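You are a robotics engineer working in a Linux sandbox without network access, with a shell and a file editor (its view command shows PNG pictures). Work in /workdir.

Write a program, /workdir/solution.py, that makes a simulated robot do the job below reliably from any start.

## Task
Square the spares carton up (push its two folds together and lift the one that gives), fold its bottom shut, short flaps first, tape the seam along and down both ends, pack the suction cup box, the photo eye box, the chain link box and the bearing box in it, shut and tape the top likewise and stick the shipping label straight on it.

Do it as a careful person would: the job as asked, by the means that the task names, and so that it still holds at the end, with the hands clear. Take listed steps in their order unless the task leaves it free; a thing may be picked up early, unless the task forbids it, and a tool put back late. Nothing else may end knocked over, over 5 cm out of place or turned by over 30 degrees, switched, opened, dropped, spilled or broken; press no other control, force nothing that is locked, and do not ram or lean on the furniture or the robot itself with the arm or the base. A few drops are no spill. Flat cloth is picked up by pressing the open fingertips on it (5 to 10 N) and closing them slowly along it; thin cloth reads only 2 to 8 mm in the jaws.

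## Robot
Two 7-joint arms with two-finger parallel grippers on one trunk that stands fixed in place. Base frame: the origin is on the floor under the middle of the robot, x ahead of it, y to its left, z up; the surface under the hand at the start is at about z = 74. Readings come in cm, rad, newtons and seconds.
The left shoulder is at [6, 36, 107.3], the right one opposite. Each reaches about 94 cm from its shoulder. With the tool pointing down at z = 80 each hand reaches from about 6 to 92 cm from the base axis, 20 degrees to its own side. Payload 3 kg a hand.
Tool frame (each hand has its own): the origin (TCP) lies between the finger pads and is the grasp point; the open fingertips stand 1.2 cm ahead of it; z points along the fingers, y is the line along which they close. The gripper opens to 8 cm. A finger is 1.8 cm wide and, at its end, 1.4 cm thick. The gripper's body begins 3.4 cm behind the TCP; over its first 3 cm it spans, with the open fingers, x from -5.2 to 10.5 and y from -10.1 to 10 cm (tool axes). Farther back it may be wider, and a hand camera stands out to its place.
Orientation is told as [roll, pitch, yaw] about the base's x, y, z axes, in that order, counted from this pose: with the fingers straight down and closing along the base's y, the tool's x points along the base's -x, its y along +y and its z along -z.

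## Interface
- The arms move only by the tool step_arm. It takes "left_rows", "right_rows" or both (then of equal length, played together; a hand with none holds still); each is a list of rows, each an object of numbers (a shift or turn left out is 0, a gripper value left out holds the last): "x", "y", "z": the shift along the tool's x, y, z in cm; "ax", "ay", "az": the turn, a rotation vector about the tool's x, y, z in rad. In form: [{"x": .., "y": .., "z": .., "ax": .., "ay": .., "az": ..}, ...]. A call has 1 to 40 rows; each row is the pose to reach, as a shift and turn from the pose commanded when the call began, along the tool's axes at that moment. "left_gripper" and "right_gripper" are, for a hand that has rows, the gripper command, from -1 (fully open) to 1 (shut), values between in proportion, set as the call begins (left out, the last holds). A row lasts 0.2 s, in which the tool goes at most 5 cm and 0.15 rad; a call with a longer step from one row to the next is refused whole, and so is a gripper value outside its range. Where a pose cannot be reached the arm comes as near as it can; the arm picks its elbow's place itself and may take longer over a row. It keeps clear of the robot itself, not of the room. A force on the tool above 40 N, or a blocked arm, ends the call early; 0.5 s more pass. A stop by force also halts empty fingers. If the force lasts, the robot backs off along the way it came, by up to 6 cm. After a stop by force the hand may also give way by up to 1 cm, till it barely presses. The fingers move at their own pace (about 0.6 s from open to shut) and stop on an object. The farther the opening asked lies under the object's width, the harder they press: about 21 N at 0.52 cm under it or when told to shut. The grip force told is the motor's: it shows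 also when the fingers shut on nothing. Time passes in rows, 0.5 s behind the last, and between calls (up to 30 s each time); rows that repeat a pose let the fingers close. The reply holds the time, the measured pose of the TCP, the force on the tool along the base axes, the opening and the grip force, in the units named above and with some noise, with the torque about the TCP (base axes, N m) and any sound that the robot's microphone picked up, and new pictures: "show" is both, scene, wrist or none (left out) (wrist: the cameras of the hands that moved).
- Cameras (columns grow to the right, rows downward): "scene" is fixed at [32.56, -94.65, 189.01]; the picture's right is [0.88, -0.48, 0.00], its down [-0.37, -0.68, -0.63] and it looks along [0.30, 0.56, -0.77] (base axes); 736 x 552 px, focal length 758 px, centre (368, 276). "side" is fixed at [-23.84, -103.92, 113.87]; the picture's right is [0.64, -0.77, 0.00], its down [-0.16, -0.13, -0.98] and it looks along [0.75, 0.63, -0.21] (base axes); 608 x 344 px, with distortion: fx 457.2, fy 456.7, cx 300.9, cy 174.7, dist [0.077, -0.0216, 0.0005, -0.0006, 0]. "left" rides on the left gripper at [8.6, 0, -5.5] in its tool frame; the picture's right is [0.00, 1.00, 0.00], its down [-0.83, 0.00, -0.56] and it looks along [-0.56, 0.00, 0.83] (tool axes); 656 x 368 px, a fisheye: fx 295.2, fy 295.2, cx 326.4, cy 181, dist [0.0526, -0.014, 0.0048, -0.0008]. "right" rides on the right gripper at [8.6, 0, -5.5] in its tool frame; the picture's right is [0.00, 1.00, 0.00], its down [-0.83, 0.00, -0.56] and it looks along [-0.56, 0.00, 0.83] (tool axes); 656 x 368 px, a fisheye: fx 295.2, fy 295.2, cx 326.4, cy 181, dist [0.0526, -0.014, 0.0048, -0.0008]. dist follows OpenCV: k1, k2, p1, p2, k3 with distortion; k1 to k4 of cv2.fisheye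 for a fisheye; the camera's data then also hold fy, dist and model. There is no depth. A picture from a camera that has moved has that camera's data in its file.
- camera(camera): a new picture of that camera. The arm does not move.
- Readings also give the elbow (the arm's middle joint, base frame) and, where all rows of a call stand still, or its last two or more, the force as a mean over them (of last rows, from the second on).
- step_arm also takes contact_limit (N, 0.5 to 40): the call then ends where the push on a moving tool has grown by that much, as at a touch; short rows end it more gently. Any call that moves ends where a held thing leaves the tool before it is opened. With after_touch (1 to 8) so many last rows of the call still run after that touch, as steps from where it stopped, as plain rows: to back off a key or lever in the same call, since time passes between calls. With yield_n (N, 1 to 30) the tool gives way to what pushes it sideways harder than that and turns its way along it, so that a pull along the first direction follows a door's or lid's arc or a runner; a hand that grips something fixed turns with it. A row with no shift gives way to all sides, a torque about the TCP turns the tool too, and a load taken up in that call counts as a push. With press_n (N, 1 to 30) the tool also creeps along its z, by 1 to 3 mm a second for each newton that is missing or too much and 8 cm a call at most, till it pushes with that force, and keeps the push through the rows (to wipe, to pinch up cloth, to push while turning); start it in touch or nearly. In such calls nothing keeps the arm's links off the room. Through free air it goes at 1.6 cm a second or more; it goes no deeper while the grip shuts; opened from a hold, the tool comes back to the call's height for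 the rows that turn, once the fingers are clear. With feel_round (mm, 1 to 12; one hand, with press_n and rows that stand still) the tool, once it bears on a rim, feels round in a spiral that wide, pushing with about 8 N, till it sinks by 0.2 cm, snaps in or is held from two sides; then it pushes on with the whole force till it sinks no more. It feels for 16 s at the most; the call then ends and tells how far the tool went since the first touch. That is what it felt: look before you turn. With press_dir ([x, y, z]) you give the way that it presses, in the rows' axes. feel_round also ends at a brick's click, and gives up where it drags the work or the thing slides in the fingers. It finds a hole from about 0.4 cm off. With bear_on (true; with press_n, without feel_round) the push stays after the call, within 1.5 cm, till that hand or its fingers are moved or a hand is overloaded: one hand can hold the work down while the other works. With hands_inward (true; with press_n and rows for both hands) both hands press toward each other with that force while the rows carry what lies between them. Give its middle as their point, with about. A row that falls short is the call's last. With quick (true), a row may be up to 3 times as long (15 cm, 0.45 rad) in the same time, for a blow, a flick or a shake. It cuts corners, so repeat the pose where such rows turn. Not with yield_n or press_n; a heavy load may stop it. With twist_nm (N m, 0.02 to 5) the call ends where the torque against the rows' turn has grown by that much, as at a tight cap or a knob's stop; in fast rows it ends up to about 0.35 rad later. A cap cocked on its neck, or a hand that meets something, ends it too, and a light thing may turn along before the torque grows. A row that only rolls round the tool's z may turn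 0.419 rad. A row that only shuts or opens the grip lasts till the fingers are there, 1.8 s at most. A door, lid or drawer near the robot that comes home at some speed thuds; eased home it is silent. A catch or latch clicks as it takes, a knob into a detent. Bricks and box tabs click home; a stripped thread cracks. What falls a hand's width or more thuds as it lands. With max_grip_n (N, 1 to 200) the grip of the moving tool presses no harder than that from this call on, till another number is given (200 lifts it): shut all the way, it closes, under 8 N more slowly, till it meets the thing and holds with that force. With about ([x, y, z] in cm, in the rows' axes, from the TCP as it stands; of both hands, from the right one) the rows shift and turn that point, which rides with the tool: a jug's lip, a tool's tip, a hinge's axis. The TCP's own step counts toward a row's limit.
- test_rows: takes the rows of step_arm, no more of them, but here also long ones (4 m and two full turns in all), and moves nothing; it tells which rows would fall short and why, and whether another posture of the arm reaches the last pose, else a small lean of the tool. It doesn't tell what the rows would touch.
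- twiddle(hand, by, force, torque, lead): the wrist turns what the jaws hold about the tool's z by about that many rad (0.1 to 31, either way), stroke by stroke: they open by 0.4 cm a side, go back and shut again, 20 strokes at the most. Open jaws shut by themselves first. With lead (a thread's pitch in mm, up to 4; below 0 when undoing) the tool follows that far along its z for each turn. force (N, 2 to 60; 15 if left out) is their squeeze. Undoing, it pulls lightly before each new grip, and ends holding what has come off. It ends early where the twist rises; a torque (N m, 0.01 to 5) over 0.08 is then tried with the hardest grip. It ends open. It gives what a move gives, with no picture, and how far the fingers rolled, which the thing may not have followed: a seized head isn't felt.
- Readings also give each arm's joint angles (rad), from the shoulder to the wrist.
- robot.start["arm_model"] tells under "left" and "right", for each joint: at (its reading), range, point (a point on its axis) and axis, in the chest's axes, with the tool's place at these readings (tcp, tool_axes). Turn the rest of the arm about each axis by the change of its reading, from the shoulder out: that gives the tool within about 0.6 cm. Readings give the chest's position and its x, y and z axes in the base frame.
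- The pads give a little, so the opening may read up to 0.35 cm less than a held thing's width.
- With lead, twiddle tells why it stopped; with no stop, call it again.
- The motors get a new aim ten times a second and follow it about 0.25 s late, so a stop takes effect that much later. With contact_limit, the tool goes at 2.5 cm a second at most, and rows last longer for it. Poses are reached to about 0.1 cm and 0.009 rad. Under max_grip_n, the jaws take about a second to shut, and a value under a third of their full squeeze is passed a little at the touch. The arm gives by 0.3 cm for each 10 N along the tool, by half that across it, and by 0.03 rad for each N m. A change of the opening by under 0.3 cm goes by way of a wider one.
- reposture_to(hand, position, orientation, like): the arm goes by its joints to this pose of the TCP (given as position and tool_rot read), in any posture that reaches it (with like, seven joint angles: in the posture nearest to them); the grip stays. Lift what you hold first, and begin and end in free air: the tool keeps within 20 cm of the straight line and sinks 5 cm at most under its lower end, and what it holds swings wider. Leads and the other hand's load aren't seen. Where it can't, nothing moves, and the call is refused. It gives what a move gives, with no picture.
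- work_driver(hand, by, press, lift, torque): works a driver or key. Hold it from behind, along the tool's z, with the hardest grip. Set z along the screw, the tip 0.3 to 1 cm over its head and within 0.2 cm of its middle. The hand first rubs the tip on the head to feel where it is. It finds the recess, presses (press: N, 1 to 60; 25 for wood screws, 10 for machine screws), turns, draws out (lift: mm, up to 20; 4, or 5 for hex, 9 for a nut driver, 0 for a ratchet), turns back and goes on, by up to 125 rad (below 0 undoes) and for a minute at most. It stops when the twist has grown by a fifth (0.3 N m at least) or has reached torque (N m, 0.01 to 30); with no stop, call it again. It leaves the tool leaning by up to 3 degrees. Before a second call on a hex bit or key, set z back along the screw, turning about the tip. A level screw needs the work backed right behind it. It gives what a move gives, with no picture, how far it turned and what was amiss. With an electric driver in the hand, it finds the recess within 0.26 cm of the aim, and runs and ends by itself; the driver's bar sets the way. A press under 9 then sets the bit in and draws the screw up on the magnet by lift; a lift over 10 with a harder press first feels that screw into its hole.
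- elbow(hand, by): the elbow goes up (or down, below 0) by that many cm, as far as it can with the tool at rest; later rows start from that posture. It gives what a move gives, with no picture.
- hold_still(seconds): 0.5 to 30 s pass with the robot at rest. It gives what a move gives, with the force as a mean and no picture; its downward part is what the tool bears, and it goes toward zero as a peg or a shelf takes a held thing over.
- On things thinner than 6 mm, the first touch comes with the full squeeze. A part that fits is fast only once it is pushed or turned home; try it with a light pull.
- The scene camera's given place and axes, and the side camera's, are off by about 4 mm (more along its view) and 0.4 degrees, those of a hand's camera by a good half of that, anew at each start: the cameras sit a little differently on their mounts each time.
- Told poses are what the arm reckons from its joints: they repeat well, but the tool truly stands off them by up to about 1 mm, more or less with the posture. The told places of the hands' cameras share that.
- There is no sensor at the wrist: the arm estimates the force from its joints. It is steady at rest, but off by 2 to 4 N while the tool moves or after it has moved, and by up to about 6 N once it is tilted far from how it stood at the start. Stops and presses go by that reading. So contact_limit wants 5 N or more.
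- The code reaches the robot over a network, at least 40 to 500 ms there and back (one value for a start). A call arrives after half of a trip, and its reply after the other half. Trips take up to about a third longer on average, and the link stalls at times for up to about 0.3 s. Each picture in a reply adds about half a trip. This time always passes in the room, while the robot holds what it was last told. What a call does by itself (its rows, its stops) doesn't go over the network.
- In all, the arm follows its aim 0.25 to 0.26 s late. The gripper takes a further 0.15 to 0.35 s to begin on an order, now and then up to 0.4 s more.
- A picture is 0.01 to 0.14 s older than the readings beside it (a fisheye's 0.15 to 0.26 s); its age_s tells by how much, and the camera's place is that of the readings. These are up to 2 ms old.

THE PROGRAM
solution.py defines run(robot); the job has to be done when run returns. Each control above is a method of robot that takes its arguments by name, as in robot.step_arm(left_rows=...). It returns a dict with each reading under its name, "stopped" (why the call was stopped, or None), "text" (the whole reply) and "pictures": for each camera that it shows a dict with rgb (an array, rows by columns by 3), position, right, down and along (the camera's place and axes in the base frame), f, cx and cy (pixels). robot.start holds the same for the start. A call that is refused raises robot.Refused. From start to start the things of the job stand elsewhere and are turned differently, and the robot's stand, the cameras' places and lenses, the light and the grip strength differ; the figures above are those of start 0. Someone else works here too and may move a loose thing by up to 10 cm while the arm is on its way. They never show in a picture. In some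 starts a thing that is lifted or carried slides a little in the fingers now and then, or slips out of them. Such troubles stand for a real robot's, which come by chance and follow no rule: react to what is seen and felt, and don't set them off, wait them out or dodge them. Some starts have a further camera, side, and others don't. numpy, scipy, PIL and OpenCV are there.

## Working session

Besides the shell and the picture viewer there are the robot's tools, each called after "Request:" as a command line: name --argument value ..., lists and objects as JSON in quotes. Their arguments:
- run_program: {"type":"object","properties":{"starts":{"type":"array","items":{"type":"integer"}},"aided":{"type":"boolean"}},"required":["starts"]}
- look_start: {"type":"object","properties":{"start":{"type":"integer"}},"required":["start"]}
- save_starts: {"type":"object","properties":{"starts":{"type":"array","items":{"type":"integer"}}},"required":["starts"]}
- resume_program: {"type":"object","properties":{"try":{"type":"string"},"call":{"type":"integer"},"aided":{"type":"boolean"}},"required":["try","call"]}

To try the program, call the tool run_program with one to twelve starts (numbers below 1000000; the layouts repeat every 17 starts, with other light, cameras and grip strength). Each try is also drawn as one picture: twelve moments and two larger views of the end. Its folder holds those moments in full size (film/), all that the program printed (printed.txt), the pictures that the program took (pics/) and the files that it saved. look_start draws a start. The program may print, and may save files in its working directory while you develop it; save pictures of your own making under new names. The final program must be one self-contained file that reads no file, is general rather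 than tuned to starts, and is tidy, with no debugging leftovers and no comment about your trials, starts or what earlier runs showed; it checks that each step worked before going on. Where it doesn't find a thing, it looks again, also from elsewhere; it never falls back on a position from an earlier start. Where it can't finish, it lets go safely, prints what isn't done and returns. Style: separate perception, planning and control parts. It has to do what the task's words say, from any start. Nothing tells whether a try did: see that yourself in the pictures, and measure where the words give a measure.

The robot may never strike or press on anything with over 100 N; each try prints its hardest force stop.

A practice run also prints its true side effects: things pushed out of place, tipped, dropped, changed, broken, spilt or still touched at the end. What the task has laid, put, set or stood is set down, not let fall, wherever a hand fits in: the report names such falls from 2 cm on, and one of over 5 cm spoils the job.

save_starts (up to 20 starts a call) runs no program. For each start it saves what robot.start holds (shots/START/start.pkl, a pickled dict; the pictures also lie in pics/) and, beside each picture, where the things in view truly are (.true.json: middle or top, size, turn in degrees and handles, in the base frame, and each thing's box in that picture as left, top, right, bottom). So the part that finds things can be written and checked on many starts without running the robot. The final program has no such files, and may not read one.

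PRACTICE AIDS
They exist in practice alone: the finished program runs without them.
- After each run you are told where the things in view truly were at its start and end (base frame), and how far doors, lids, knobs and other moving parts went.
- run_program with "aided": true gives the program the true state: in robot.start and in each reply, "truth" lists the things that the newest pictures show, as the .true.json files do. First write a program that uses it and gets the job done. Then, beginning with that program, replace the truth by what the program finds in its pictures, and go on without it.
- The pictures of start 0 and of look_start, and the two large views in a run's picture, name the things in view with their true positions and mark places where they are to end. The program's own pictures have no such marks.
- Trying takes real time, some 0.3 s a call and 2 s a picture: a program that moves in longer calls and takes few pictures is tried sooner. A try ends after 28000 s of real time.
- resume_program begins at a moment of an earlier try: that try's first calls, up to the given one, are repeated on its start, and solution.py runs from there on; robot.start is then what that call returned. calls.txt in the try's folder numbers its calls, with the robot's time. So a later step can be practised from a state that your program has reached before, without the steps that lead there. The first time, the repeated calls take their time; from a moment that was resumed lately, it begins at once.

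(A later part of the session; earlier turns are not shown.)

```bash
cd /workdir; cat src/0_head.py src/1_geometry.py src/2_things.py src/3_arm.py src/4_camera.py
```

```text
"""Erects, packs, tapes and labels the spares carton.

Parts: geometry, models of the things, model of the arms, perception, planning,
control, and the job itself. Lengths are in cm, forces in N, joint angles in rad
and all other angles in degrees.
"""
import itertools
from contextlib import suppress
from dataclasses import dataclass, field, replace
from typing import NamedTuple

import cv2
import numpy as np
from scipy.optimize import least_squares
from scipy.spatial.transform import Rotation

LEFT, RIGHT = HANDS = ("left", "right")
OTHER = {LEFT: RIGHT, RIGHT: LEFT}


class Trouble(Exception):
    """A step did not come out as it should."""


# ==================================================================== geometry

UP = np.array([0.0, 0.0, 1.0])


def sin(angle):
    return np.sin(np.radians(angle))


def cos(angle):
    return np.cos(np.radians(angle))


def rx(angle):
    c, s = cos(angle), sin(angle)
    return np.array([[1, 0, 0], [0, c, -s], [0, s, c]])


def ry(angle):
    c, s = cos(angle), sin(angle)
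    return np.array([[c, 0, s], [0, 1, 0], [-s, 0, c]])


def rz(angle):
    c, s = cos(angle), sin(angle)
    return np.array([[c, -s, 0], [s, c, 0], [0, 0, 1]])


def norm(vectors):
    return np.linalg.norm(vectors, axis=-1)


def unit(vectors):
    return vectors / (norm(vectors)[..., None] + 1e-12)


def mix(start, end, share):
    return start + (end - start) * share


def wrapped(angle, period=360):
    return (angle + period / 2) % period - period / 2


def shares(count):
    """Equal shares of a way, without its start."""
    count = max(1, int(np.ceil(count)))
    return np.arange(1, count + 1) / count


class Pose(NamedTuple):
    p: np.ndarray
    R: np.ndarray

    def __matmul__(self, other):
        return Pose(self.p + self.R @ other.p, self.R @ other.R)

    def inverse(self):
        return Pose(-self.p @ self.R, self.R.T)

    def to_base(self, points):
        return self.p + np.asarray(points) @ self.R.T

    def to_local(self, points):
        return (np.asarray(points) - self.p) @ self.R

    def moved(self, x=0.0, y=0.0, yaw=0.0):
        """Shifted along the base's axes and turned about its own upright."""
        return Pose(self.p + (x, y, 0), rz(yaw) @ self.R)

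    def raised(self, height):
        return Pose(self.p + height * UP, self.R)

    def toward(self, other, share):
        turn = Rotation.from_matrix(self.R.T @ other.R).as_rotvec()
        return Pose(mix(self.p, other.p, share), self.R @ Rotation.from_rotvec(turn * share).as_matrix())

    def distance(self, other):
        return norm(other.p - self.p)

    def angle(self, other):
        return np.degrees(np.arccos(np.clip((np.sum(self.R * other.R) - 1) / 2, -1, 1)))

    @property
    def yaw(self):
        return np.degrees(np.arctan2(-self.R[0, 1], self.R[1, 1]))


def at(x=0.0, y=0.0, z=0.0, axes=None):
    return Pose(np.array([x, y, z], float), np.eye(3) if axes is None else axes)


class Block(NamedTuple):
    """A cuboid: the pose of its middle and its half sizes."""
    pose: Pose
    half: tuple

    def distances(self, points):
        """Distance of each point from the surface, below zero inside."""
        beyond = np.abs(self.pose.to_local(points)) - self.half
        return norm(np.maximum(beyond, 0)) + np.minimum(beyond.max(-1), 0)

    def balls(self, spacing=2.5):
        """The surface as a cloud of balls (x, y, z, radius) without size."""
        axes = [np.linspace(-1, 1, 2 + int(2 * half / spacing)) for half in self.half]
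        grid = np.array(list(itertools.product(*axes)))
        points = self.pose.to_base(grid[np.abs(grid).max(1) == 1] * self.half)
        return np.c_[points, np.zeros(len(points))]


def ball_row(start, end, radius, count):
    return np.c_[np.linspace(start, end, count), np.full(count, radius)]


def balls_of(blocks):
    return np.vstack([block.balls() for block in blocks])


def placed(balls, pose):
    return np.c_[pose.to_base(balls[:, :3]), balls[:, 3]]


def clearance(balls, blocks):
    return min(((block.distances(balls[:, :3]) - balls[:, 3]).min() for block in blocks), default=np.inf)


# ======================================================== models of the things

BENCH_Z = 74.0

BOARD = 0.17                # half the thickness of the board
HALF_LENGTH, HALF_WIDTH = 11.0, 7.5
FLAP = 7.5
LONG_CREASE, SHORT_CREASE = 5.07, 4.65
LID = LONG_CREASE + BOARD   # shut top or bottom, from the carton's middle
END = HALF_LENGTH + 2 * BOARD
BACK_FLAP, LEFT_FLAP, FRONT_FLAP, RIGHT_FLAP = range(4)
OPEN, SHUT = (0.0,) * 4, (90.0,) * 4


@dataclass(frozen=True)
class Carton:
    """Its x runs across the seam, y along it and z toward the flaps that are worked on."""
    pose: Pose
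    skew: float = 90.0      # angle between the walls
    flaps: tuple = OPEN
    under: float = 0.0      # angle of the four flaps at the other end

    @staticmethod
    def lying(x, y, yaw, skew=2.0):
        return Carton(at(x, y, BENCH_Z + 2 * BOARD + HALF_WIDTH * sin(skew), rz(yaw) @ ry(-90)), skew)

    @staticmethod
    def on_flaps(x, y, yaw, **state):
        return Carton(at(x, y, BENCH_Z + LONG_CREASE + FLAP, rz(yaw)), **state)

    @staticmethod
    def on_bottom(x, y, yaw, **state):
        return Carton(at(x, y, BENCH_Z + LID, rz(yaw)), under=90.0, **state)

    @property
    def lies(self):
        return self.pose.R[2, 2] < 0.5

    def with_flap(self, which, angle):
        return replace(self, flaps=tuple(angle if i == which else old for i, old in enumerate(self.flaps)))

    def moved(self, x=0.0, y=0.0, yaw=0.0, up=0.0):
        return replace(self, pose=self.pose.moved(x, y, yaw).raised(up))

    def toward(self, other, share):
        return replace(self, pose=self.pose.toward(other.pose, share), skew=mix(self.skew, other.skew, share))

    def wall(self, which):
        """Middle of a wall, x outward."""
        if which in (BACK_FLAP, FRONT_FLAP):
            local = at(BOARD + HALF_WIDTH * sin(self.skew), -HALF_WIDTH * cos(self.skew))
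        else:
            local = at(0, HALF_LENGTH, 0, rz(self.skew)) @ at(BOARD)
        return self.pose @ at(axes=rz(180 * (which // 2))) @ local

    def flap(self, which, angle=None):
        """Middle of a flap's crease, x out of its outer face and z toward its edge."""
        angle = self.flaps[which] if angle is None else angle
        return self.wall(which) @ at(0, 0, SHORT_CREASE if which % 2 else LONG_CREASE, ry(-angle))

    def blocks(self):
        blocks = []
        for which, angle in enumerate(self.flaps):
            wall = self.wall(which)
            half, crease = (HALF_WIDTH, SHORT_CREASE) if which % 2 else (HALF_LENGTH, LONG_CREASE)
            blocks.append(Block(wall, (BOARD, half, crease)))
            for end, fold in ((1, angle), (-1, self.under)):
                flap = wall @ at(0, 0, end * crease, ry(-end * fold)) @ at(0, 0, end * FLAP / 2)
                blocks.append(Block(flap, (BOARD, half - 0.1, FLAP / 2)))
        return blocks


@dataclass(frozen=True)
class Box:
    pose: Pose
    size: tuple

    def blocks(self):
        return [Block(self.pose, np.array(self.size) / 2)]

    def turned_like(self, other):
        """The same box, told by those of its axes that are nearest to another's."""
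        quarters = int(round((other.pose.yaw - self.pose.yaw) / 90))
        length, width, height = self.size
        return Box(self.pose.moved(yaw=90 * quarters), (width, length, height) if quarters % 2 else self.size)


class Spare(NamedTuple):
    name: str
    size: tuple
    hue: float


SPARES = SUCTION_CUPS, PHOTO_EYE, CHAIN_LINKS, BEARINGS = (
    Spare("suction cup box", (8.5, 4.8, 3.6), 218),
    Spare("photo eye box", (9.0, 4.4, 3.0), 48),
    Spare("chain link box", (7.0, 4.5, 2.6), 150),
    Spare("bearing box", (5.2, 5.0, 3.4), 0),
)


@dataclass(frozen=True)
class Gun:
    """Its x runs from the handle to the head and z along the roll's axis."""
    pose: Pose

    HEIGHT = 2.9
    HANDLE = Block(at(-8.85, -1.75), (6.5, 1.15, 1.6))
    HUB, HUB_RADIUS, ROLL_RADIUS = np.array([3.6, 0.9, 2.45]), 3.7, 5.35
    ROLLER = np.array([14.15, -5.05, 0.0])

    def blocks(self):
        parts = (self.HANDLE, Block(at(3.6, 0.9), (5.0, 5.0, 2.7)), Block(at(11.5, -3.7), (3.8, 2.5, 2.7)))
        return [Block(self.pose @ part.pose, part.half) for part in parts]


@dataclass(frozen=True)
class Label:
    """Its x runs from the end that stands out of the feeder to the other."""
    pose: Pose

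    HALF = (5.7, 3.8, 0.02)
    HEIGHT = 7.5

    def blocks(self):
        return [Block(self.pose, self.HALF)]

    def feeder(self):
        return Block(self.pose @ at(2.6, 0, -self.HEIGHT / 2), (5.9, 6.0, self.HEIGHT / 2 - 0.05))


@dataclass
class World:
    """Where the things were seen last."""
    front: float            # edges of the bench
    left: float
    carton: Carton
    gun: Gun
    label: Label
    boxes: dict = field(default_factory=dict)       # on the bench, by Spare
    packed: dict = field(default_factory=dict)      # in the carton's frame, by Spare

    def bench(self):
        return Block(at(self.front + 50, self.left - 100, BENCH_Z - 5), (50, 100, 5))

    def things(self, without=()):
        things = [self.carton, self.gun, self.label, *self.boxes.values()]
        kept = [thing for thing in things if thing is not None and not any(thing is other for other in without)]
        return [self.label.feeder()] + [block for thing in kept for block in thing.blocks()]

    def obstacles(self, without=()):
        return [self.bench()] + self.things(without)


# =========================================================== model of the arms

SHOULDER = np.array([6.0, -36.0, 107.3])    # of the right arm; the left is its mirror image
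MIRROR = {LEFT: np.diag([1.0, -1.0, 1.0]), RIGHT: np.eye(3)}
UPPER_ARM, ELBOW_CRANK, FOREARM, WRIST_CRANK, HAND_LENGTH = 31.6, 8.25, 38.4, 8.8, 20.7
JOINT_MIN = np.array([-2.862, -1.728, -2.862, 0.467, -2.862, -0.576, -3.648])
JOINT_MAX = np.array([2.862, 1.728, 2.862, 3.037, 2.862, 3.124, 2.077])

WIDE_OPEN = 8.0
FINGER = 1.4                # thickness
TIP = 1.2                   # fingertips, ahead of the TCP
TIP_SIDE = 0.9              # half a finger's width
CAMERA = at(8.6, 0, -5.5, np.array([[0, -0.828, -0.561], [1, 0, 0], [0, -0.561, 0.828]]))
PALM = np.vstack([
    *(ball_row((x, -9.6, z), (x, 9.6, z), 0.8, 11) for x in (-1.3, 1.3) for z in (-4.1, -7.1, -10.1)),
    ball_row((-3.6, 0, -5.9), (-3.6, 0, -6.5), 2.0, 2),
    ball_row((3, 0, -10), (8, 0, -8), 1.0, 3),
    *(ball_row((x, -0.75, z), (x, 0.75, z), 0.6, 2) for x in (8.2, 10.7) for z in (-5.3, -7.8)),
    ball_row((0, -5.5, -13), (0, 5.5, -13), 3.6, 5),
    ball_row((0, 0, -16), (0, 0, -24), 5.3, 3),
])


def hanging(azimuth, lean=0.0):
    """Axes of a tool that points down, its camera toward azimuth and its fingers leaning that way."""
    return rz(azimuth) @ ry(-lean) @ rx(180)


def hand_balls(gap):
    side = (gap + FINGER) / 2
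    return np.vstack([PALM, *(ball_row((x, y, 0.55), (x, y, -2.8), 0.72, 4) for x in (-0.3, 0.3) for y in (-side, side))])


def forward(hand, joints):
    """Pose of the TCP and a cloud of balls for the links."""
    angles = np.degrees(joints)
    axes = rz(angles[0]) @ ry(angles[1]) @ rz(angles[2])
    upper = SHOULDER + UPPER_ARM * axes[:, 2]
    elbow = upper + ELBOW_CRANK * axes[:, 0]
    axes = axes @ ry(angles[3])
    fore = elbow - ELBOW_CRANK * axes[:, 0]
    wrist = fore + FOREARM * axes[:, 2]
    axes = axes @ rz(angles[4]) @ ry(angles[5])
    tcp = wrist - WRIST_CRANK * axes[:, 0] + HAND_LENGTH * axes[:, 2]
    links = np.vstack([ball_row(SHOULDER, upper, 7.0, 4), ball_row(elbow, wrist, 6.8, 8)])
    mirror = MIRROR[hand]
    return Pose(mirror @ tcp, mirror @ axes @ rz(angles[6]) @ mirror), placed(links, at(axes=mirror))


def postures(hand, pose, samples=120):
    """All joint angles that reach a pose, for evenly spread angles of the last joint."""
    mirror = MIRROR[hand]
    x, y, z = (mirror @ pose.R @ mirror).T
    q7 = np.linspace(JOINT_MIN[6], JOINT_MAX[6], samples)[:, None]
    crank = np.cos(q7) * x - np.sin(q7) * y
    wrist = mirror @ pose.p - HAND_LENGTH * z + WRIST_CRANK * crank - SHOULDER
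    upper, fore = np.hypot(UPPER_ARM, ELBOW_CRANK), np.hypot(FOREARM, ELBOW_CRANK)

    def dot(a, b):
        return (a * b).sum(-1, keepdims=True)

    found = []
    with np.errstate(invalid="ignore"):
        q4 = JOINT_MIN[3] + np.arccos((dot(wrist, wrist) - upper ** 2 - fore ** 2) / (2 * upper * fore))
        across = ELBOW_CRANK * (np.cos(q4) - 1) - UPPER_ARM * np.sin(q4)
        along = ELBOW_CRANK * np.sin(q4) + UPPER_ARM * np.cos(q4) + FOREARM
        ahead, aside = dot(wrist, z), -dot(wrist, crank)
        for branch in (1, -1):
            q6 = np.arctan2(aside, ahead) + branch * np.arccos(along / np.hypot(ahead, aside))
            q6 = (q6 + 1.8) % (2 * np.pi) - 1.8
            z5, x5 = np.cos(q6) * z - np.sin(q6) * crank, np.sin(q6) * z + np.cos(q6) * crank
            x4 = (wrist - along * z5) / across
            q5 = np.arctan2(dot(x5, np.cross(z5, x4)), dot(x5, x4))
            z3, x3 = np.cos(q4) * z5 - np.sin(q4) * x4, np.sin(q4) * z5 + np.cos(q4) * x4
            for side in (1, -1):
                q1, q2 = np.arctan2(side * z3[:, 1:2], side * z3[:, :1]), side * np.arccos(z3[:, 2:])
                y2 = np.hstack([-np.sin(q1), np.cos(q1), 0 * q1])
                x2 = np.hstack([np.cos(q1) * np.cos(q2), np.sin(q1) * np.cos(q2), -np.sin(q2)])
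                found.append(np.hstack([q1, q2, np.arctan2(dot(x3, y2), dot(x3, x2)), q4, q5, q6, q7]))
        found = np.vstack(found)
        return found[joint_room(found) > 0.02]


def joint_room(joints):
    return np.minimum(joints - JOINT_MIN, JOINT_MAX - joints).min(-1)


def ease(joints):
    """High for a posture well inside the joints' ranges with the elbow up."""
    q1, q2, q3 = joints[..., 0], joints[..., 1], joints[..., 2]
    inward = np.maximum(np.sin(q1) * np.sin(q2) - 0.4, 0)
    return np.minimum(joint_room(joints), 0.6) - 0.12 * np.abs(q3) - 0.02 * np.abs(q1) - 0.4 * inward


def reach(hand, pose):
    """How far inside their ranges the joints can be at a pose."""
    return joint_room(postures(hand, pose)).max(initial=-1.0)


def nearest_posture(hand, pose, joints):
    options = postures(hand, pose, 300)
    return options[norm(options - joints).argmin()] if len(options) else None


def best_posture(hand, path):
    """The posture at the start of a path from which the arm follows it most easily, and its ease."""
    starts = postures(hand, path[0])
    starts = starts[np.argsort(-ease(starts))[:60]]
    joints, worst = starts, ease(starts)
    for pose in path[1:]:
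        options = postures(hand, pose, 300)
        if not len(options) or not len(joints):
            return None, -np.inf
        steps = norm(joints[:, None] - options)
        joints = options[steps.argmin(1)]
        worst = np.where(steps.min(1) > 0.9, -np.inf, np.minimum(worst, ease(joints)))
    if not len(starts) or worst.max() == -np.inf:
        return None, -np.inf
    best = (worst + 0.2 * ease(starts)).argmax()
    return starts[best], worst[best]


# ======================================================== perception: pictures

class Picture:
    """A hand camera's fisheye picture; the camera's x points right, its y down and its z ahead."""

    def __init__(self, data, hand, mounting, occluders):
        self.hand, self.rgb = hand, np.asarray(data["rgb"], np.uint8)
        axes = np.column_stack([data["right"], data["down"], data["along"]])
        self.told = Pose(np.array(data["position"], float), Rotation.from_matrix(axes).as_matrix())
        self.pose = self.told @ mounting
        self.focal, self.centre = np.array([data["f"], data["fy"]]), np.array([data["cx"], data["cy"]])
        self.bend = [*data["dist"][::-1], 1.0]
        self.occluders = occluders      # balls

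    def pixels(self, points):
        local = self.pose.to_local(points)
        off_axis = np.arctan2(norm(local[..., :2]), local[..., 2]).clip(max=1.45)[..., None]
        return self.centre + self.focal * unit(local[..., :2]) * off_axis * np.polyval(self.bend, off_axis ** 2)

    def local_rays(self, pixels):
        flat = (pixels - self.centre) / self.focal
        off_axis = bent = norm(flat)[..., None]
        for _ in range(8):
            off_axis = bent / np.polyval(self.bend, off_axis ** 2)
        return np.concatenate([unit(flat) * np.sin(off_axis), np.cos(off_axis)], -1)

    def on_level(self, pixels, height):
        rays = self.local_rays(pixels) @ self.pose.R.T
        return self.pose.p + rays * ((height - self.pose.p[2]) / np.minimum(rays[..., 2:], -0.02))
```

```bash
cd /workdir; cat src/6_routines.py
```

```text
# ================================================== planning: how the hands move

class Waypoint(NamedTuple):
    left: Pose = None
    right: Pose = None
    load: object = None         # the thing that the hands move, as it then stands

    def poses(self):
        return {hand: pose for hand, pose in zip(HANDS, self) if pose is not None}


class Stroke(NamedTuple):
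    """A routine is a list of strokes. Its first one is in free air, with the work in view."""
    waypoints: tuple
    speed: float = 12.0         # cm/s
    gap: float = None           # of the fingers, set as the stroke begins
    dwell: float = 0.0          # seconds of rest at its end
    limit: float = None         # push that tells of an unplanned touch
    holds: float = None         # thickness that has to be between the fingers afterwards
    press: np.ndarray = None    # force that takes the place of the waypoints' position along it


def stroke(*waypoints, **how):
    return Stroke(waypoints, **how)


def pinch(waypoint, thickness):
    return stroke(waypoint, gap=0.0, dwell=0.8, holds=thickness)


TOUCH = 12.0
END_OF = {LEFT: LEFT_FLAP, RIGHT: RIGHT_FLAP}
MID_TIP, CAMERA_TIP, BACK_TIP = (np.array([x, 0, TIP]) for x in (0, TIP_SIDE, -TIP_SIDE))


def touching(frame, point, axes, fingertip):
    """The tool with these axes and a point of its fingertips at a point, both told in a frame."""
    return frame @ at(*point, axes) @ at(*-fingertip)


def pushing(carton, which, angle, lever, axes, fingertip=MID_TIP, aside=0.0, onto_face=1.0):
    """The tool with a fingertip on the outer face of a flap; its axes are told in the wall's frame."""
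    axes = ry(angle) @ axes
    stand_off = BOARD + onto_face * np.abs(axes[0, :2]) @ (TIP_SIDE, FINGER / 2)
    return touching(carton.flap(which, angle), (stand_off, aside, lever), axes, fingertip)


def gliding(carton, spot, count=8):
    """The carton on its way to a spot, just over the bench."""
    return [carton.toward(spot, share).moved(up=0.7) for share in np.linspace(0, 1, count)]


def dragging(carton, spot, turn_by=1.0):
    """Slides the flat carton under the fingertips; it has turned at that share of the way."""
    def on_top(flat, up=0.0):
        height = flat.wall(BACK_FLAP).p[2] + BOARD + TIP + up
        return Waypoint(right=at(*flat.pose.p[:2], height, hanging(flat.pose.yaw - 90)), load=flat)

    def between(share):
        turned = carton.pose.toward(spot.pose, min(1.0, share / turn_by))
        return replace(spot, pose=Pose(mix(carton.pose.p, spot.pose.p, share), turned.R))

    return [stroke(on_top(carton, 16), gap=WIDE_OPEN),
            stroke(on_top(carton, 1)),
            stroke(on_top(between(0)), press=-12 * UP, dwell=1.6),
            stroke(*(on_top(between(share)) for share in shares(14)), speed=3.5, press=-12 * UP),
            stroke(on_top(spot, 14))]


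def opening(carton):
    """Pushes the folds of the flat carton together and lifts the right one."""
    ground = at(*carton.wall(FRONT_FLAP).p[:2], BENCH_Z, rz(carton.pose.yaw))

    def left(y, z, tilt=6.0):
        return touching(ground, (0, y, z), hanging(90, -tilt), BACK_TIP)

    def right(y, z):
        return touching(ground, (0, y, z), hanging(-90), BACK_TIP)

    def under_fold(skew, slack, below):
        return right(-10.8 - 2 * HALF_WIDTH * cos(skew) - slack, 2 * HALF_WIDTH * sin(skew) - below)

    def raising(share):
        return Waypoint(left(11.5, 0.3 + 1.5 * share, 6 + 22 * min(1, 1.2 * share)),
                        under_fold(mix(26, 82, share), min(0.3, 1.5 * share), 0.35 + 1.8 * share))

    inward = ground.R[:, 1]
    return [stroke(Waypoint(left(12.3, 16), right(-27.2, 16)), gap=2.8),
            stroke(Waypoint(left(12.3, 2), right(-27.2, 2))),
            stroke(Waypoint(left(12.3, 0.3), right(-27.2, 0.25)), limit=TOUCH),
            stroke(Waypoint(left(11.5, 0.3), right(-26.5, 0.25)), speed=4),
            stroke(Waypoint(right=right(-25.4, 0.25)), press=10 * inward, dwell=1.6),
            stroke(Waypoint(right=right(-25.0, 0.25)), press=26 * inward, dwell=0.8),
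            stroke(Waypoint(right=right(-25.0, 2.75)), press=26 * inward, speed=1.0),
            stroke(Waypoint(right=right(-24.3, 6.25)), press=10 * inward, speed=1.25),
            stroke(*(raising(share) for share in shares(24)), dwell=1.0),
            stroke(*(Waypoint(right=under_fold(mix(82, 36, share), 0.3 + share, 2.15 - share)) for share in shares(12))),
            stroke(Waypoint(left(15, 20, 10), right(-28.5, 20)))]


def standing_up(carton, spot):
    """Takes the opened carton by its upper near flap and sets it on its far flaps."""
    def by_flap(tube, pitch, back=0.0, up=0.0):
        tool = tube.flap(BACK_FLAP, 0) @ at(0, -3, 6.2 + back, ry(pitch) @ hanging(90, 38))
        return Waypoint(right=tool.raised(up), load=tube)

    def rising(share):
        tube, tilt = carton.toward(spot, share), 90 * share
        lowest = (HALF_WIDTH * sin(tube.skew) + 2 * BOARD) * cos(tilt) + (LONG_CREASE + FLAP) * sin(tilt)
        return by_flap(tube.moved(up=BENCH_Z + lowest + 1.0 - tube.pose.p[2]), max(0.0, 20 - tilt))

    return [stroke(by_flap(carton, 22, back=5, up=14), gap=3.2),
            stroke(by_flap(carton, 20, back=4)),
            stroke(by_flap(carton, 20), limit=TOUCH),
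            pinch(by_flap(carton, 20), 2 * BOARD),
            stroke(*(rising(share) for share in shares(18)), holds=2 * BOARD),
            stroke(by_flap(spot, 0), speed=2),
            stroke(by_flap(spot, 0), gap=1.2, dwell=0.4),
            stroke(by_flap(spot, 0, up=4), speed=6)]


def by_short_flaps(carton, up=0.0, splay=None):
    def tool(which):
        angle = carton.flaps[which] if splay is None else -splay
        return (carton.flap(which, angle) @ at(0, 0, 6, ry(max(0, angle + 5)) @ hanging(-90))).raised(up)

    return Waypoint(tool(LEFT_FLAP), tool(RIGHT_FLAP), carton)


def carrying_by_flaps(carton, spot, overbend=None, splay=5.0):
    """Takes the open carton to a spot; walls that are bent over on the way spring back to square."""
    def carried(start, end, count):
        return (by_short_flaps(tube, splay=5) for tube in gliding(start, end, count))

    if overbend is None:
        way = [stroke(*carried(carton, spot, 14))]
    else:
        bent = replace(spot.moved(yaw=(90 - overbend) / 3), skew=overbend)
        way = [stroke(*carried(carton, bent, 24), dwell=2.0), stroke(*carried(bent, spot, 9))]
    return [stroke(by_short_flaps(carton, 11), gap=np.interp(carton.skew, (25, 60), (2.0, 4.0))),
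            stroke(by_short_flaps(carton, 3.2)),
            stroke(by_short_flaps(carton), limit=TOUCH),
            pinch(by_short_flaps(carton), 2 * BOARD),
            *way,
            stroke(by_short_flaps(spot, splay=5), speed=2, holds=2 * BOARD),
            stroke(by_short_flaps(spot, splay=splay), by_short_flaps(spot, splay=5), speed=2),
            stroke(by_short_flaps(spot, splay=5), gap=3.2, dwell=0.4),
            stroke(by_short_flaps(spot, 5, splay=5), speed=8)]


def by_ends(carton, slack, tilt=16.0, height=3.0):
    """Both hands with their fingertips at the end walls."""
    fingertip = np.array([TIP_SIDE * np.clip((tilt - 90) / 4, -1, 1), 0, TIP])
    point = (BOARD + slack, 0, height - TIP_SIDE - fingertip[0])
    return Waypoint(*(touching(carton.wall(END_OF[hand]), point, hanging(0, -tilt), fingertip) for hand in HANDS), carton)


SQUEEZED = -0.32


def carrying_by_ends(carton, spot):
    return [stroke(by_ends(carton, 1.5, height=19), gap=WIDE_OPEN),
            stroke(by_ends(carton, 1.5)),
            stroke(by_ends(carton, SQUEEZED), speed=2),
            stroke(*(by_ends(tube, SQUEEZED) for tube in gliding(carton, spot, 14))),
            stroke(by_ends(spot, SQUEEZED), by_ends(spot, 2), speed=2.5),
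            stroke(by_ends(spot, 3, height=16))]


def turning_over(carton, spot):
    """Rolls the carton between both hands about its long axis."""
    axis = at(0, 0, 1.0)
    aloft = Pose(np.array([spot.pose.p[0] - 4, spot.pose.p[1] + 1, BENCH_Z + 22]), spot.pose.R)
    rolled, landed = aloft @ at(axes=ry(180)), spot.pose @ at(axes=ry(180)) @ axis

    def held(pose, tilt, slack=SQUEEZED):
        return by_ends(replace(carton, pose=pose @ axis.inverse()), slack, tilt, axis.p[2] + TIP_SIDE)

    start = carton.pose @ axis
    return [stroke(by_ends(carton, 2, 30, 16), gap=WIDE_OPEN),
            stroke(held(start, 40, 1.5)),
            stroke(held(start, 40), speed=2),
            stroke(*(held(start.toward(aloft, share), mix(40, 75, share)) for share in shares(12))),
            stroke(*(held(aloft @ at(axes=ry(180 * share)), mix(75, 110, share)) for share in shares(30))),
            stroke(held(rolled.toward(landed, 0.5), 110), held(landed.raised(1), 110), speed=8),
            stroke(held(landed.raised(0.05), 110), speed=1.5),
            stroke(held(landed, 110, 3), speed=3.5),
            stroke(held(landed.raised(22), 110, 6)._replace(load=None))]


def flaring(carton):
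    """Bends the front flap outward, so that the hand's camera finds room over it."""
    def steadying(up=0.0):
        return (carton.flap(BACK_FLAP) @ at(0, 0, 4.7, hanging(90))).raised(up)

    def bending(angle, up=0.0):
        axes = ry(-angle) @ hanging(0, -np.interp(angle, (30, 110), (30, 8)))
        return touching(carton.flap(FRONT_FLAP, -angle), (-BOARD, 0, 6), axes, CAMERA_TIP).raised(up)

    def swing(start, end):
        return (Waypoint(right=bending(mix(start, end, share))) for share in shares(abs(end - start) / 6))

    return [stroke(Waypoint(steadying(12), bending(40, 16))),
            stroke(Waypoint(left=steadying(4.5)), gap=4.0),
            stroke(Waypoint(left=steadying()), limit=TOUCH),
            pinch(Waypoint(left=steadying()), 2 * BOARD),
            stroke(Waypoint(right=bending(-12, 5)), Waypoint(right=bending(-12)), gap=WIDE_OPEN, speed=8),
            stroke(*swing(-12, 128), dwell=2.5),
            stroke(*swing(128, 60), Waypoint(right=bending(60, 18))),
            stroke(Waypoint(left=steadying()), gap=3.0, dwell=0.4),
            stroke(Waypoint(left=steadying(8)))]


def folding_short_flaps(carton):
    """Both at once and well past flat, each by the inner finger of a hand that straddles its wall."""
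    def both(angle, up=0.0):
        share = np.clip((angle + 15) / 143, 0, 1)
        axes = ry(5 * (1 - share ** 2)) @ hanging(-90)
        inner_tip = MID_TIP + (0, (WIDE_OPEN + FINGER) / 2, 0)
        return Waypoint(*(pushing(carton, END_OF[hand], angle, mix(5.5, 3.3, share), axes, inner_tip, aside=-3.2).raised(up)
                          for hand in HANDS))

    first = min(0, carton.flaps[LEFT_FLAP], carton.flaps[RIGHT_FLAP]) - 15
    return [stroke(both(first, 12), gap=WIDE_OPEN),
            stroke(both(first, 3)),
            stroke(both(first), limit=TOUCH),
            stroke(*(both(mix(first, 128, share)) for share in shares(24)), dwell=1.6),
            stroke(both(128, 14))]


def folding_long_flaps(carton):
    """The right hand keeps the short flaps down till the back flap lies on them."""
    def on_edge(which, angle, sink=0.4, up=0.0):
        onto_face = np.interp(angle, (35, 80), (0, 1))
        axes = hanging(0, -np.interp(angle, (0, 50), (12, 30)))
        return pushing(carton, which, angle, FLAP - sink - 0.9 * onto_face, axes, aside=4, onto_face=onto_face) @ at(z=-up)

    def on_face(angle, lever=5.8, up=0.0):
        return pushing(carton, FRONT_FLAP, angle, lever, hanging(0, -np.interp(angle, (-80, 0), (50, 25)))).raised(up)

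    def on_short_flaps(up):
        return touching(carton.pose, (-4.7, 0, SHORT_CREASE + BOARD + up), hanging(180), MID_TIP)

    def edge_fold(hand, which, last):
        first = carton.flaps[which] - 1
        return [stroke(Waypoint(**{hand: on_edge(which, first, 0, 0.8)}), gap=2.0),
                stroke(Waypoint(**{hand: on_edge(which, first)}), speed=1),
                stroke(*(Waypoint(**{hand: on_edge(which, mix(first, last, share))}) for share in shares(24)))]

    if carton.flaps[FRONT_FLAP] > -20:
        front = edge_fold(RIGHT, FRONT_FLAP, 91)
    else:
        below = carton.flaps[FRONT_FLAP] - 21
        front = [stroke(Waypoint(right=on_face(below, 10.5, 10)), Waypoint(right=on_face(below, 10.5))),
                 stroke(Waypoint(right=on_face(below)), speed=5),
                 stroke(*(Waypoint(right=on_face(mix(below, 95, share))) for share in shares(32)))]
    return [stroke(Waypoint(on_edge(BACK_FLAP, carton.flaps[BACK_FLAP], 0, 10), on_short_flaps(17)), gap=WIDE_OPEN),
            stroke(Waypoint(right=on_short_flaps(6))),
            stroke(Waypoint(right=on_short_flaps(-0.3)), speed=5),
            *edge_fold(LEFT, BACK_FLAP, 92),
            stroke(Waypoint(right=on_short_flaps(10)), speed=8),
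            *front,
            stroke(front[-1].waypoints[-1], dwell=6.0),
            stroke(Waypoint(on_edge(BACK_FLAP, 20, 0, 4), on_edge(FRONT_FLAP, 20, 0, 4)), speed=7)]


def on_seam(carton, along, lean, up, across=0.0):
    return Waypoint(left=touching(carton.pose, (across, along, LID + up), hanging(90, -lean), CAMERA_TIP))


def holding_shut(carton):
    """The left hand presses both long flaps down, after bringing the one that stands higher inward."""
    back, front = carton.flaps[BACK_FLAP], carton.flaps[FRONT_FLAP]
    higher = min(back, front, 50)
    across = np.sign(front - back) * np.interp(higher, (35, 50), (2.5, 0))
    edge = FLAP * cos(higher)
    return [stroke(on_seam(carton, 5, 25, 16, across), gap=WIDE_OPEN),
            stroke(on_seam(carton, 5, 25, edge + 1, across)),
            stroke(on_seam(carton, 5, 25, edge - 0.5, across), on_seam(carton, 5, 25, 4.3), on_seam(carton, 5, 25, -0.8), speed=3)]


GUN_GRIP = at(-7.2, -1.7, 0, hanging(180, -37))     # the tool in the gun's frame, on the bench
GUN_HELD = GUN_GRIP @ at(axes=ry(-4))               # and under the gun's weight
GUN_UPRIGHT = np.array([[0, 0, -1.0], [0, -1, 0], [-1, 0, 0]])


def gun_way(gun, held):
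    """From the gun's place on the bench up into free air."""
    places = [gun.pose @ at(-back, 0, up) for back, up in ((0, 2.5), (0, 7), (9, 22))]
    return [Waypoint(right=place @ held, load=Gun(place)) for place in places]


def over_gun(gun):
    return Waypoint(right=gun.pose @ at(-3, 0, 17) @ GUN_GRIP)


def taking_gun(gun):
    tool = gun.pose @ GUN_GRIP
    return [stroke(over_gun(gun), gap=5.2),
            stroke(Waypoint(right=tool.raised(3.5))),
            stroke(Waypoint(right=tool), limit=TOUCH),
            pinch(Waypoint(right=tool), 2 * Gun.HANDLE.half[1]),
            stroke(*gun_way(gun, GUN_HELD), speed=10, holds=2 * Gun.HANDLE.half[1])]


def returning_gun(gun, held):
    way = gun_way(gun, held)[::-1]
    tool = gun.pose @ held @ GUN_HELD.inverse() @ GUN_GRIP
    return [stroke(way[0]),
            stroke(*way[1:], speed=10),
            stroke(Waypoint(right=tool), speed=2),
            stroke(Waypoint(right=tool), gap=6.0, dwell=0.6),
            stroke(Waypoint(right=tool.raised(5)), over_gun(gun))]


def roller_at(carton, held, along, up, pitch):
    """The gun's roller over the seam, its handle pitched toward the way it goes."""
    gun = carton.pose @ at(0, along, LID + up, rx(-pitch) @ GUN_UPRIGHT) @ at(*-Gun.ROLLER)
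    return Waypoint(right=gun @ held, load=Gun(gun))


def by_label(hand, label, back, up, pitch):
    """The fingers above and below the near end of a label that lies at this pose."""
    axes = ry(pitch - 90) @ hanging(-90 if hand == LEFT else 90)
    return Waypoint(**{hand: label @ at(-back, 0, up, axes)})


def taking_label(hand, label):
    def tool(back, up, pitch):
        return by_label(hand, label.pose, back, up, pitch)

    return [stroke(tool(18, 11, 33), gap=2.0),
            stroke(tool(9, 1.2, 33)),
            stroke(tool(5.4, 0.5, 33), tool(5.1, 1.15, 27), speed=2),
            pinch(tool(5.1, 1.15, 27), 2 * Label.HALF[2]),
            stroke(tool(6.1, 2.65, 27), tool(10.1, 5.15, 27), speed=2.5),
            stroke(tool(15, 16, 27), speed=6, holds=2 * Label.HALF[2])]


def label_place(carton, hand=RIGHT):
    return carton.pose @ at(3.4, 0, LID, rz(-90 if hand == LEFT else 90))


def laying_label(hand, carton):
    def tool(back, up, pitch):
        return by_label(hand, label_place(carton, hand), back, up, pitch)

    return [stroke(tool(5, 13, 35)),
            stroke(tool(4.4, 8, 40), speed=5),
            stroke(tool(4.4, 5, 45), tool(4.4, 2.3, 47), speed=2.5),
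            stroke(tool(4.6, 2.6, 47), gap=1.2, dwell=0.6),
            stroke(tool(9, 2.8, 47), speed=1.5),
            stroke(tool(12, 12, 47), speed=8)]


def rubbing_label(place):
    """Dabs the label on from its middle outward, then rubs along it."""
    def tool(along, up=0.0):
        return Waypoint(right=touching(place, (along, 0, up), hanging(180, -8), CAMERA_TIP))

    routine = [stroke(tool(0, 12), gap=3.0)]
    for along in (0.0, -3.8, 4.6):
        routine += [stroke(tool(along, 2), tool(along, 0.3), speed=6), stroke(tool(along), press=-9 * UP, dwell=1.0)]
        routine += [stroke(tool(along, 2))]
    return routine[:-1] + [stroke(tool(-4.6), press=-9 * UP, speed=3), stroke(tool(-4.6, 10))]


class Grasp(NamedTuple):
    hand: str
    tool: Pose          # in the box's frame
    width: float
    gap: float

    def on(self, box, up=0.0, held=True):
        load = replace(box, pose=box.pose.raised(up))
        return Waypoint(load=load if held else None, **{self.hand: load.pose @ self.tool})


def taking_box(box, grasp):
    return [stroke(Waypoint(**{grasp.hand: box.pose @ grasp.tool @ at(z=-12)}), gap=grasp.gap),
            stroke(grasp.on(box, 3, held=False)),
            stroke(grasp.on(box, held=False), limit=TOUCH),
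            pinch(grasp.on(box), grasp.width),
            stroke(grasp.on(box, 1.5), speed=5, holds=grasp.width)]


def setting_box(box, grasp, descent, height):
    """Carries a box that was just taken, its underside at that height, and lowers it through some places."""
    def aloft(share):
        pose = box.pose.toward(descent[0].pose, share)
        return grasp.on(replace(box, pose=pose), height + box.size[2] / 2 - pose.p[2])

    place = descent[-1]
    return [stroke(*(aloft(share) for share in np.linspace(0, 1, 7)), speed=14, holds=grasp.width),
            stroke(grasp.on(descent[0], min(height - BENCH_Z, 11.5))),
            stroke(*(grasp.on(lower) for lower in descent), limit=TOUCH),
            stroke(grasp.on(place, held=False), gap=min(WIDE_OPEN, grasp.width + 1.4), dwell=0.6),
            stroke(grasp.on(place, 3, held=False), speed=6),
            stroke(aloft(1.0)._replace(load=None))]


def sliding_box(hand, axes, box, place):
    """Draws a box over the bench under the shut fingertips."""
    trailing = -0.6 * unit(place.pose.p - box.pose.p)
    lowest = MID_TIP + np.r_[np.clip(-5 * axes[2, :2], -1, 1) * (TIP_SIDE, FINGER), 0]

    def on_top(where, up=0.0, back=0.0):
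        tool = touching(at(*where.pose.p + trailing), (0, 0, box.size[2] / 2 + up), axes, lowest)
        return Waypoint(**{hand: tool @ at(z=-back)})

    return [stroke(on_top(box, back=11), gap=3.0),
            stroke(on_top(box, 3), on_top(box, 0.6), gap=0.0, speed=8),
            stroke(on_top(box), press=-7 * UP, dwell=1.4),
            stroke(on_top(place), press=-7 * UP, speed=3),
            stroke(on_top(place, 3), on_top(place, back=11))]
```

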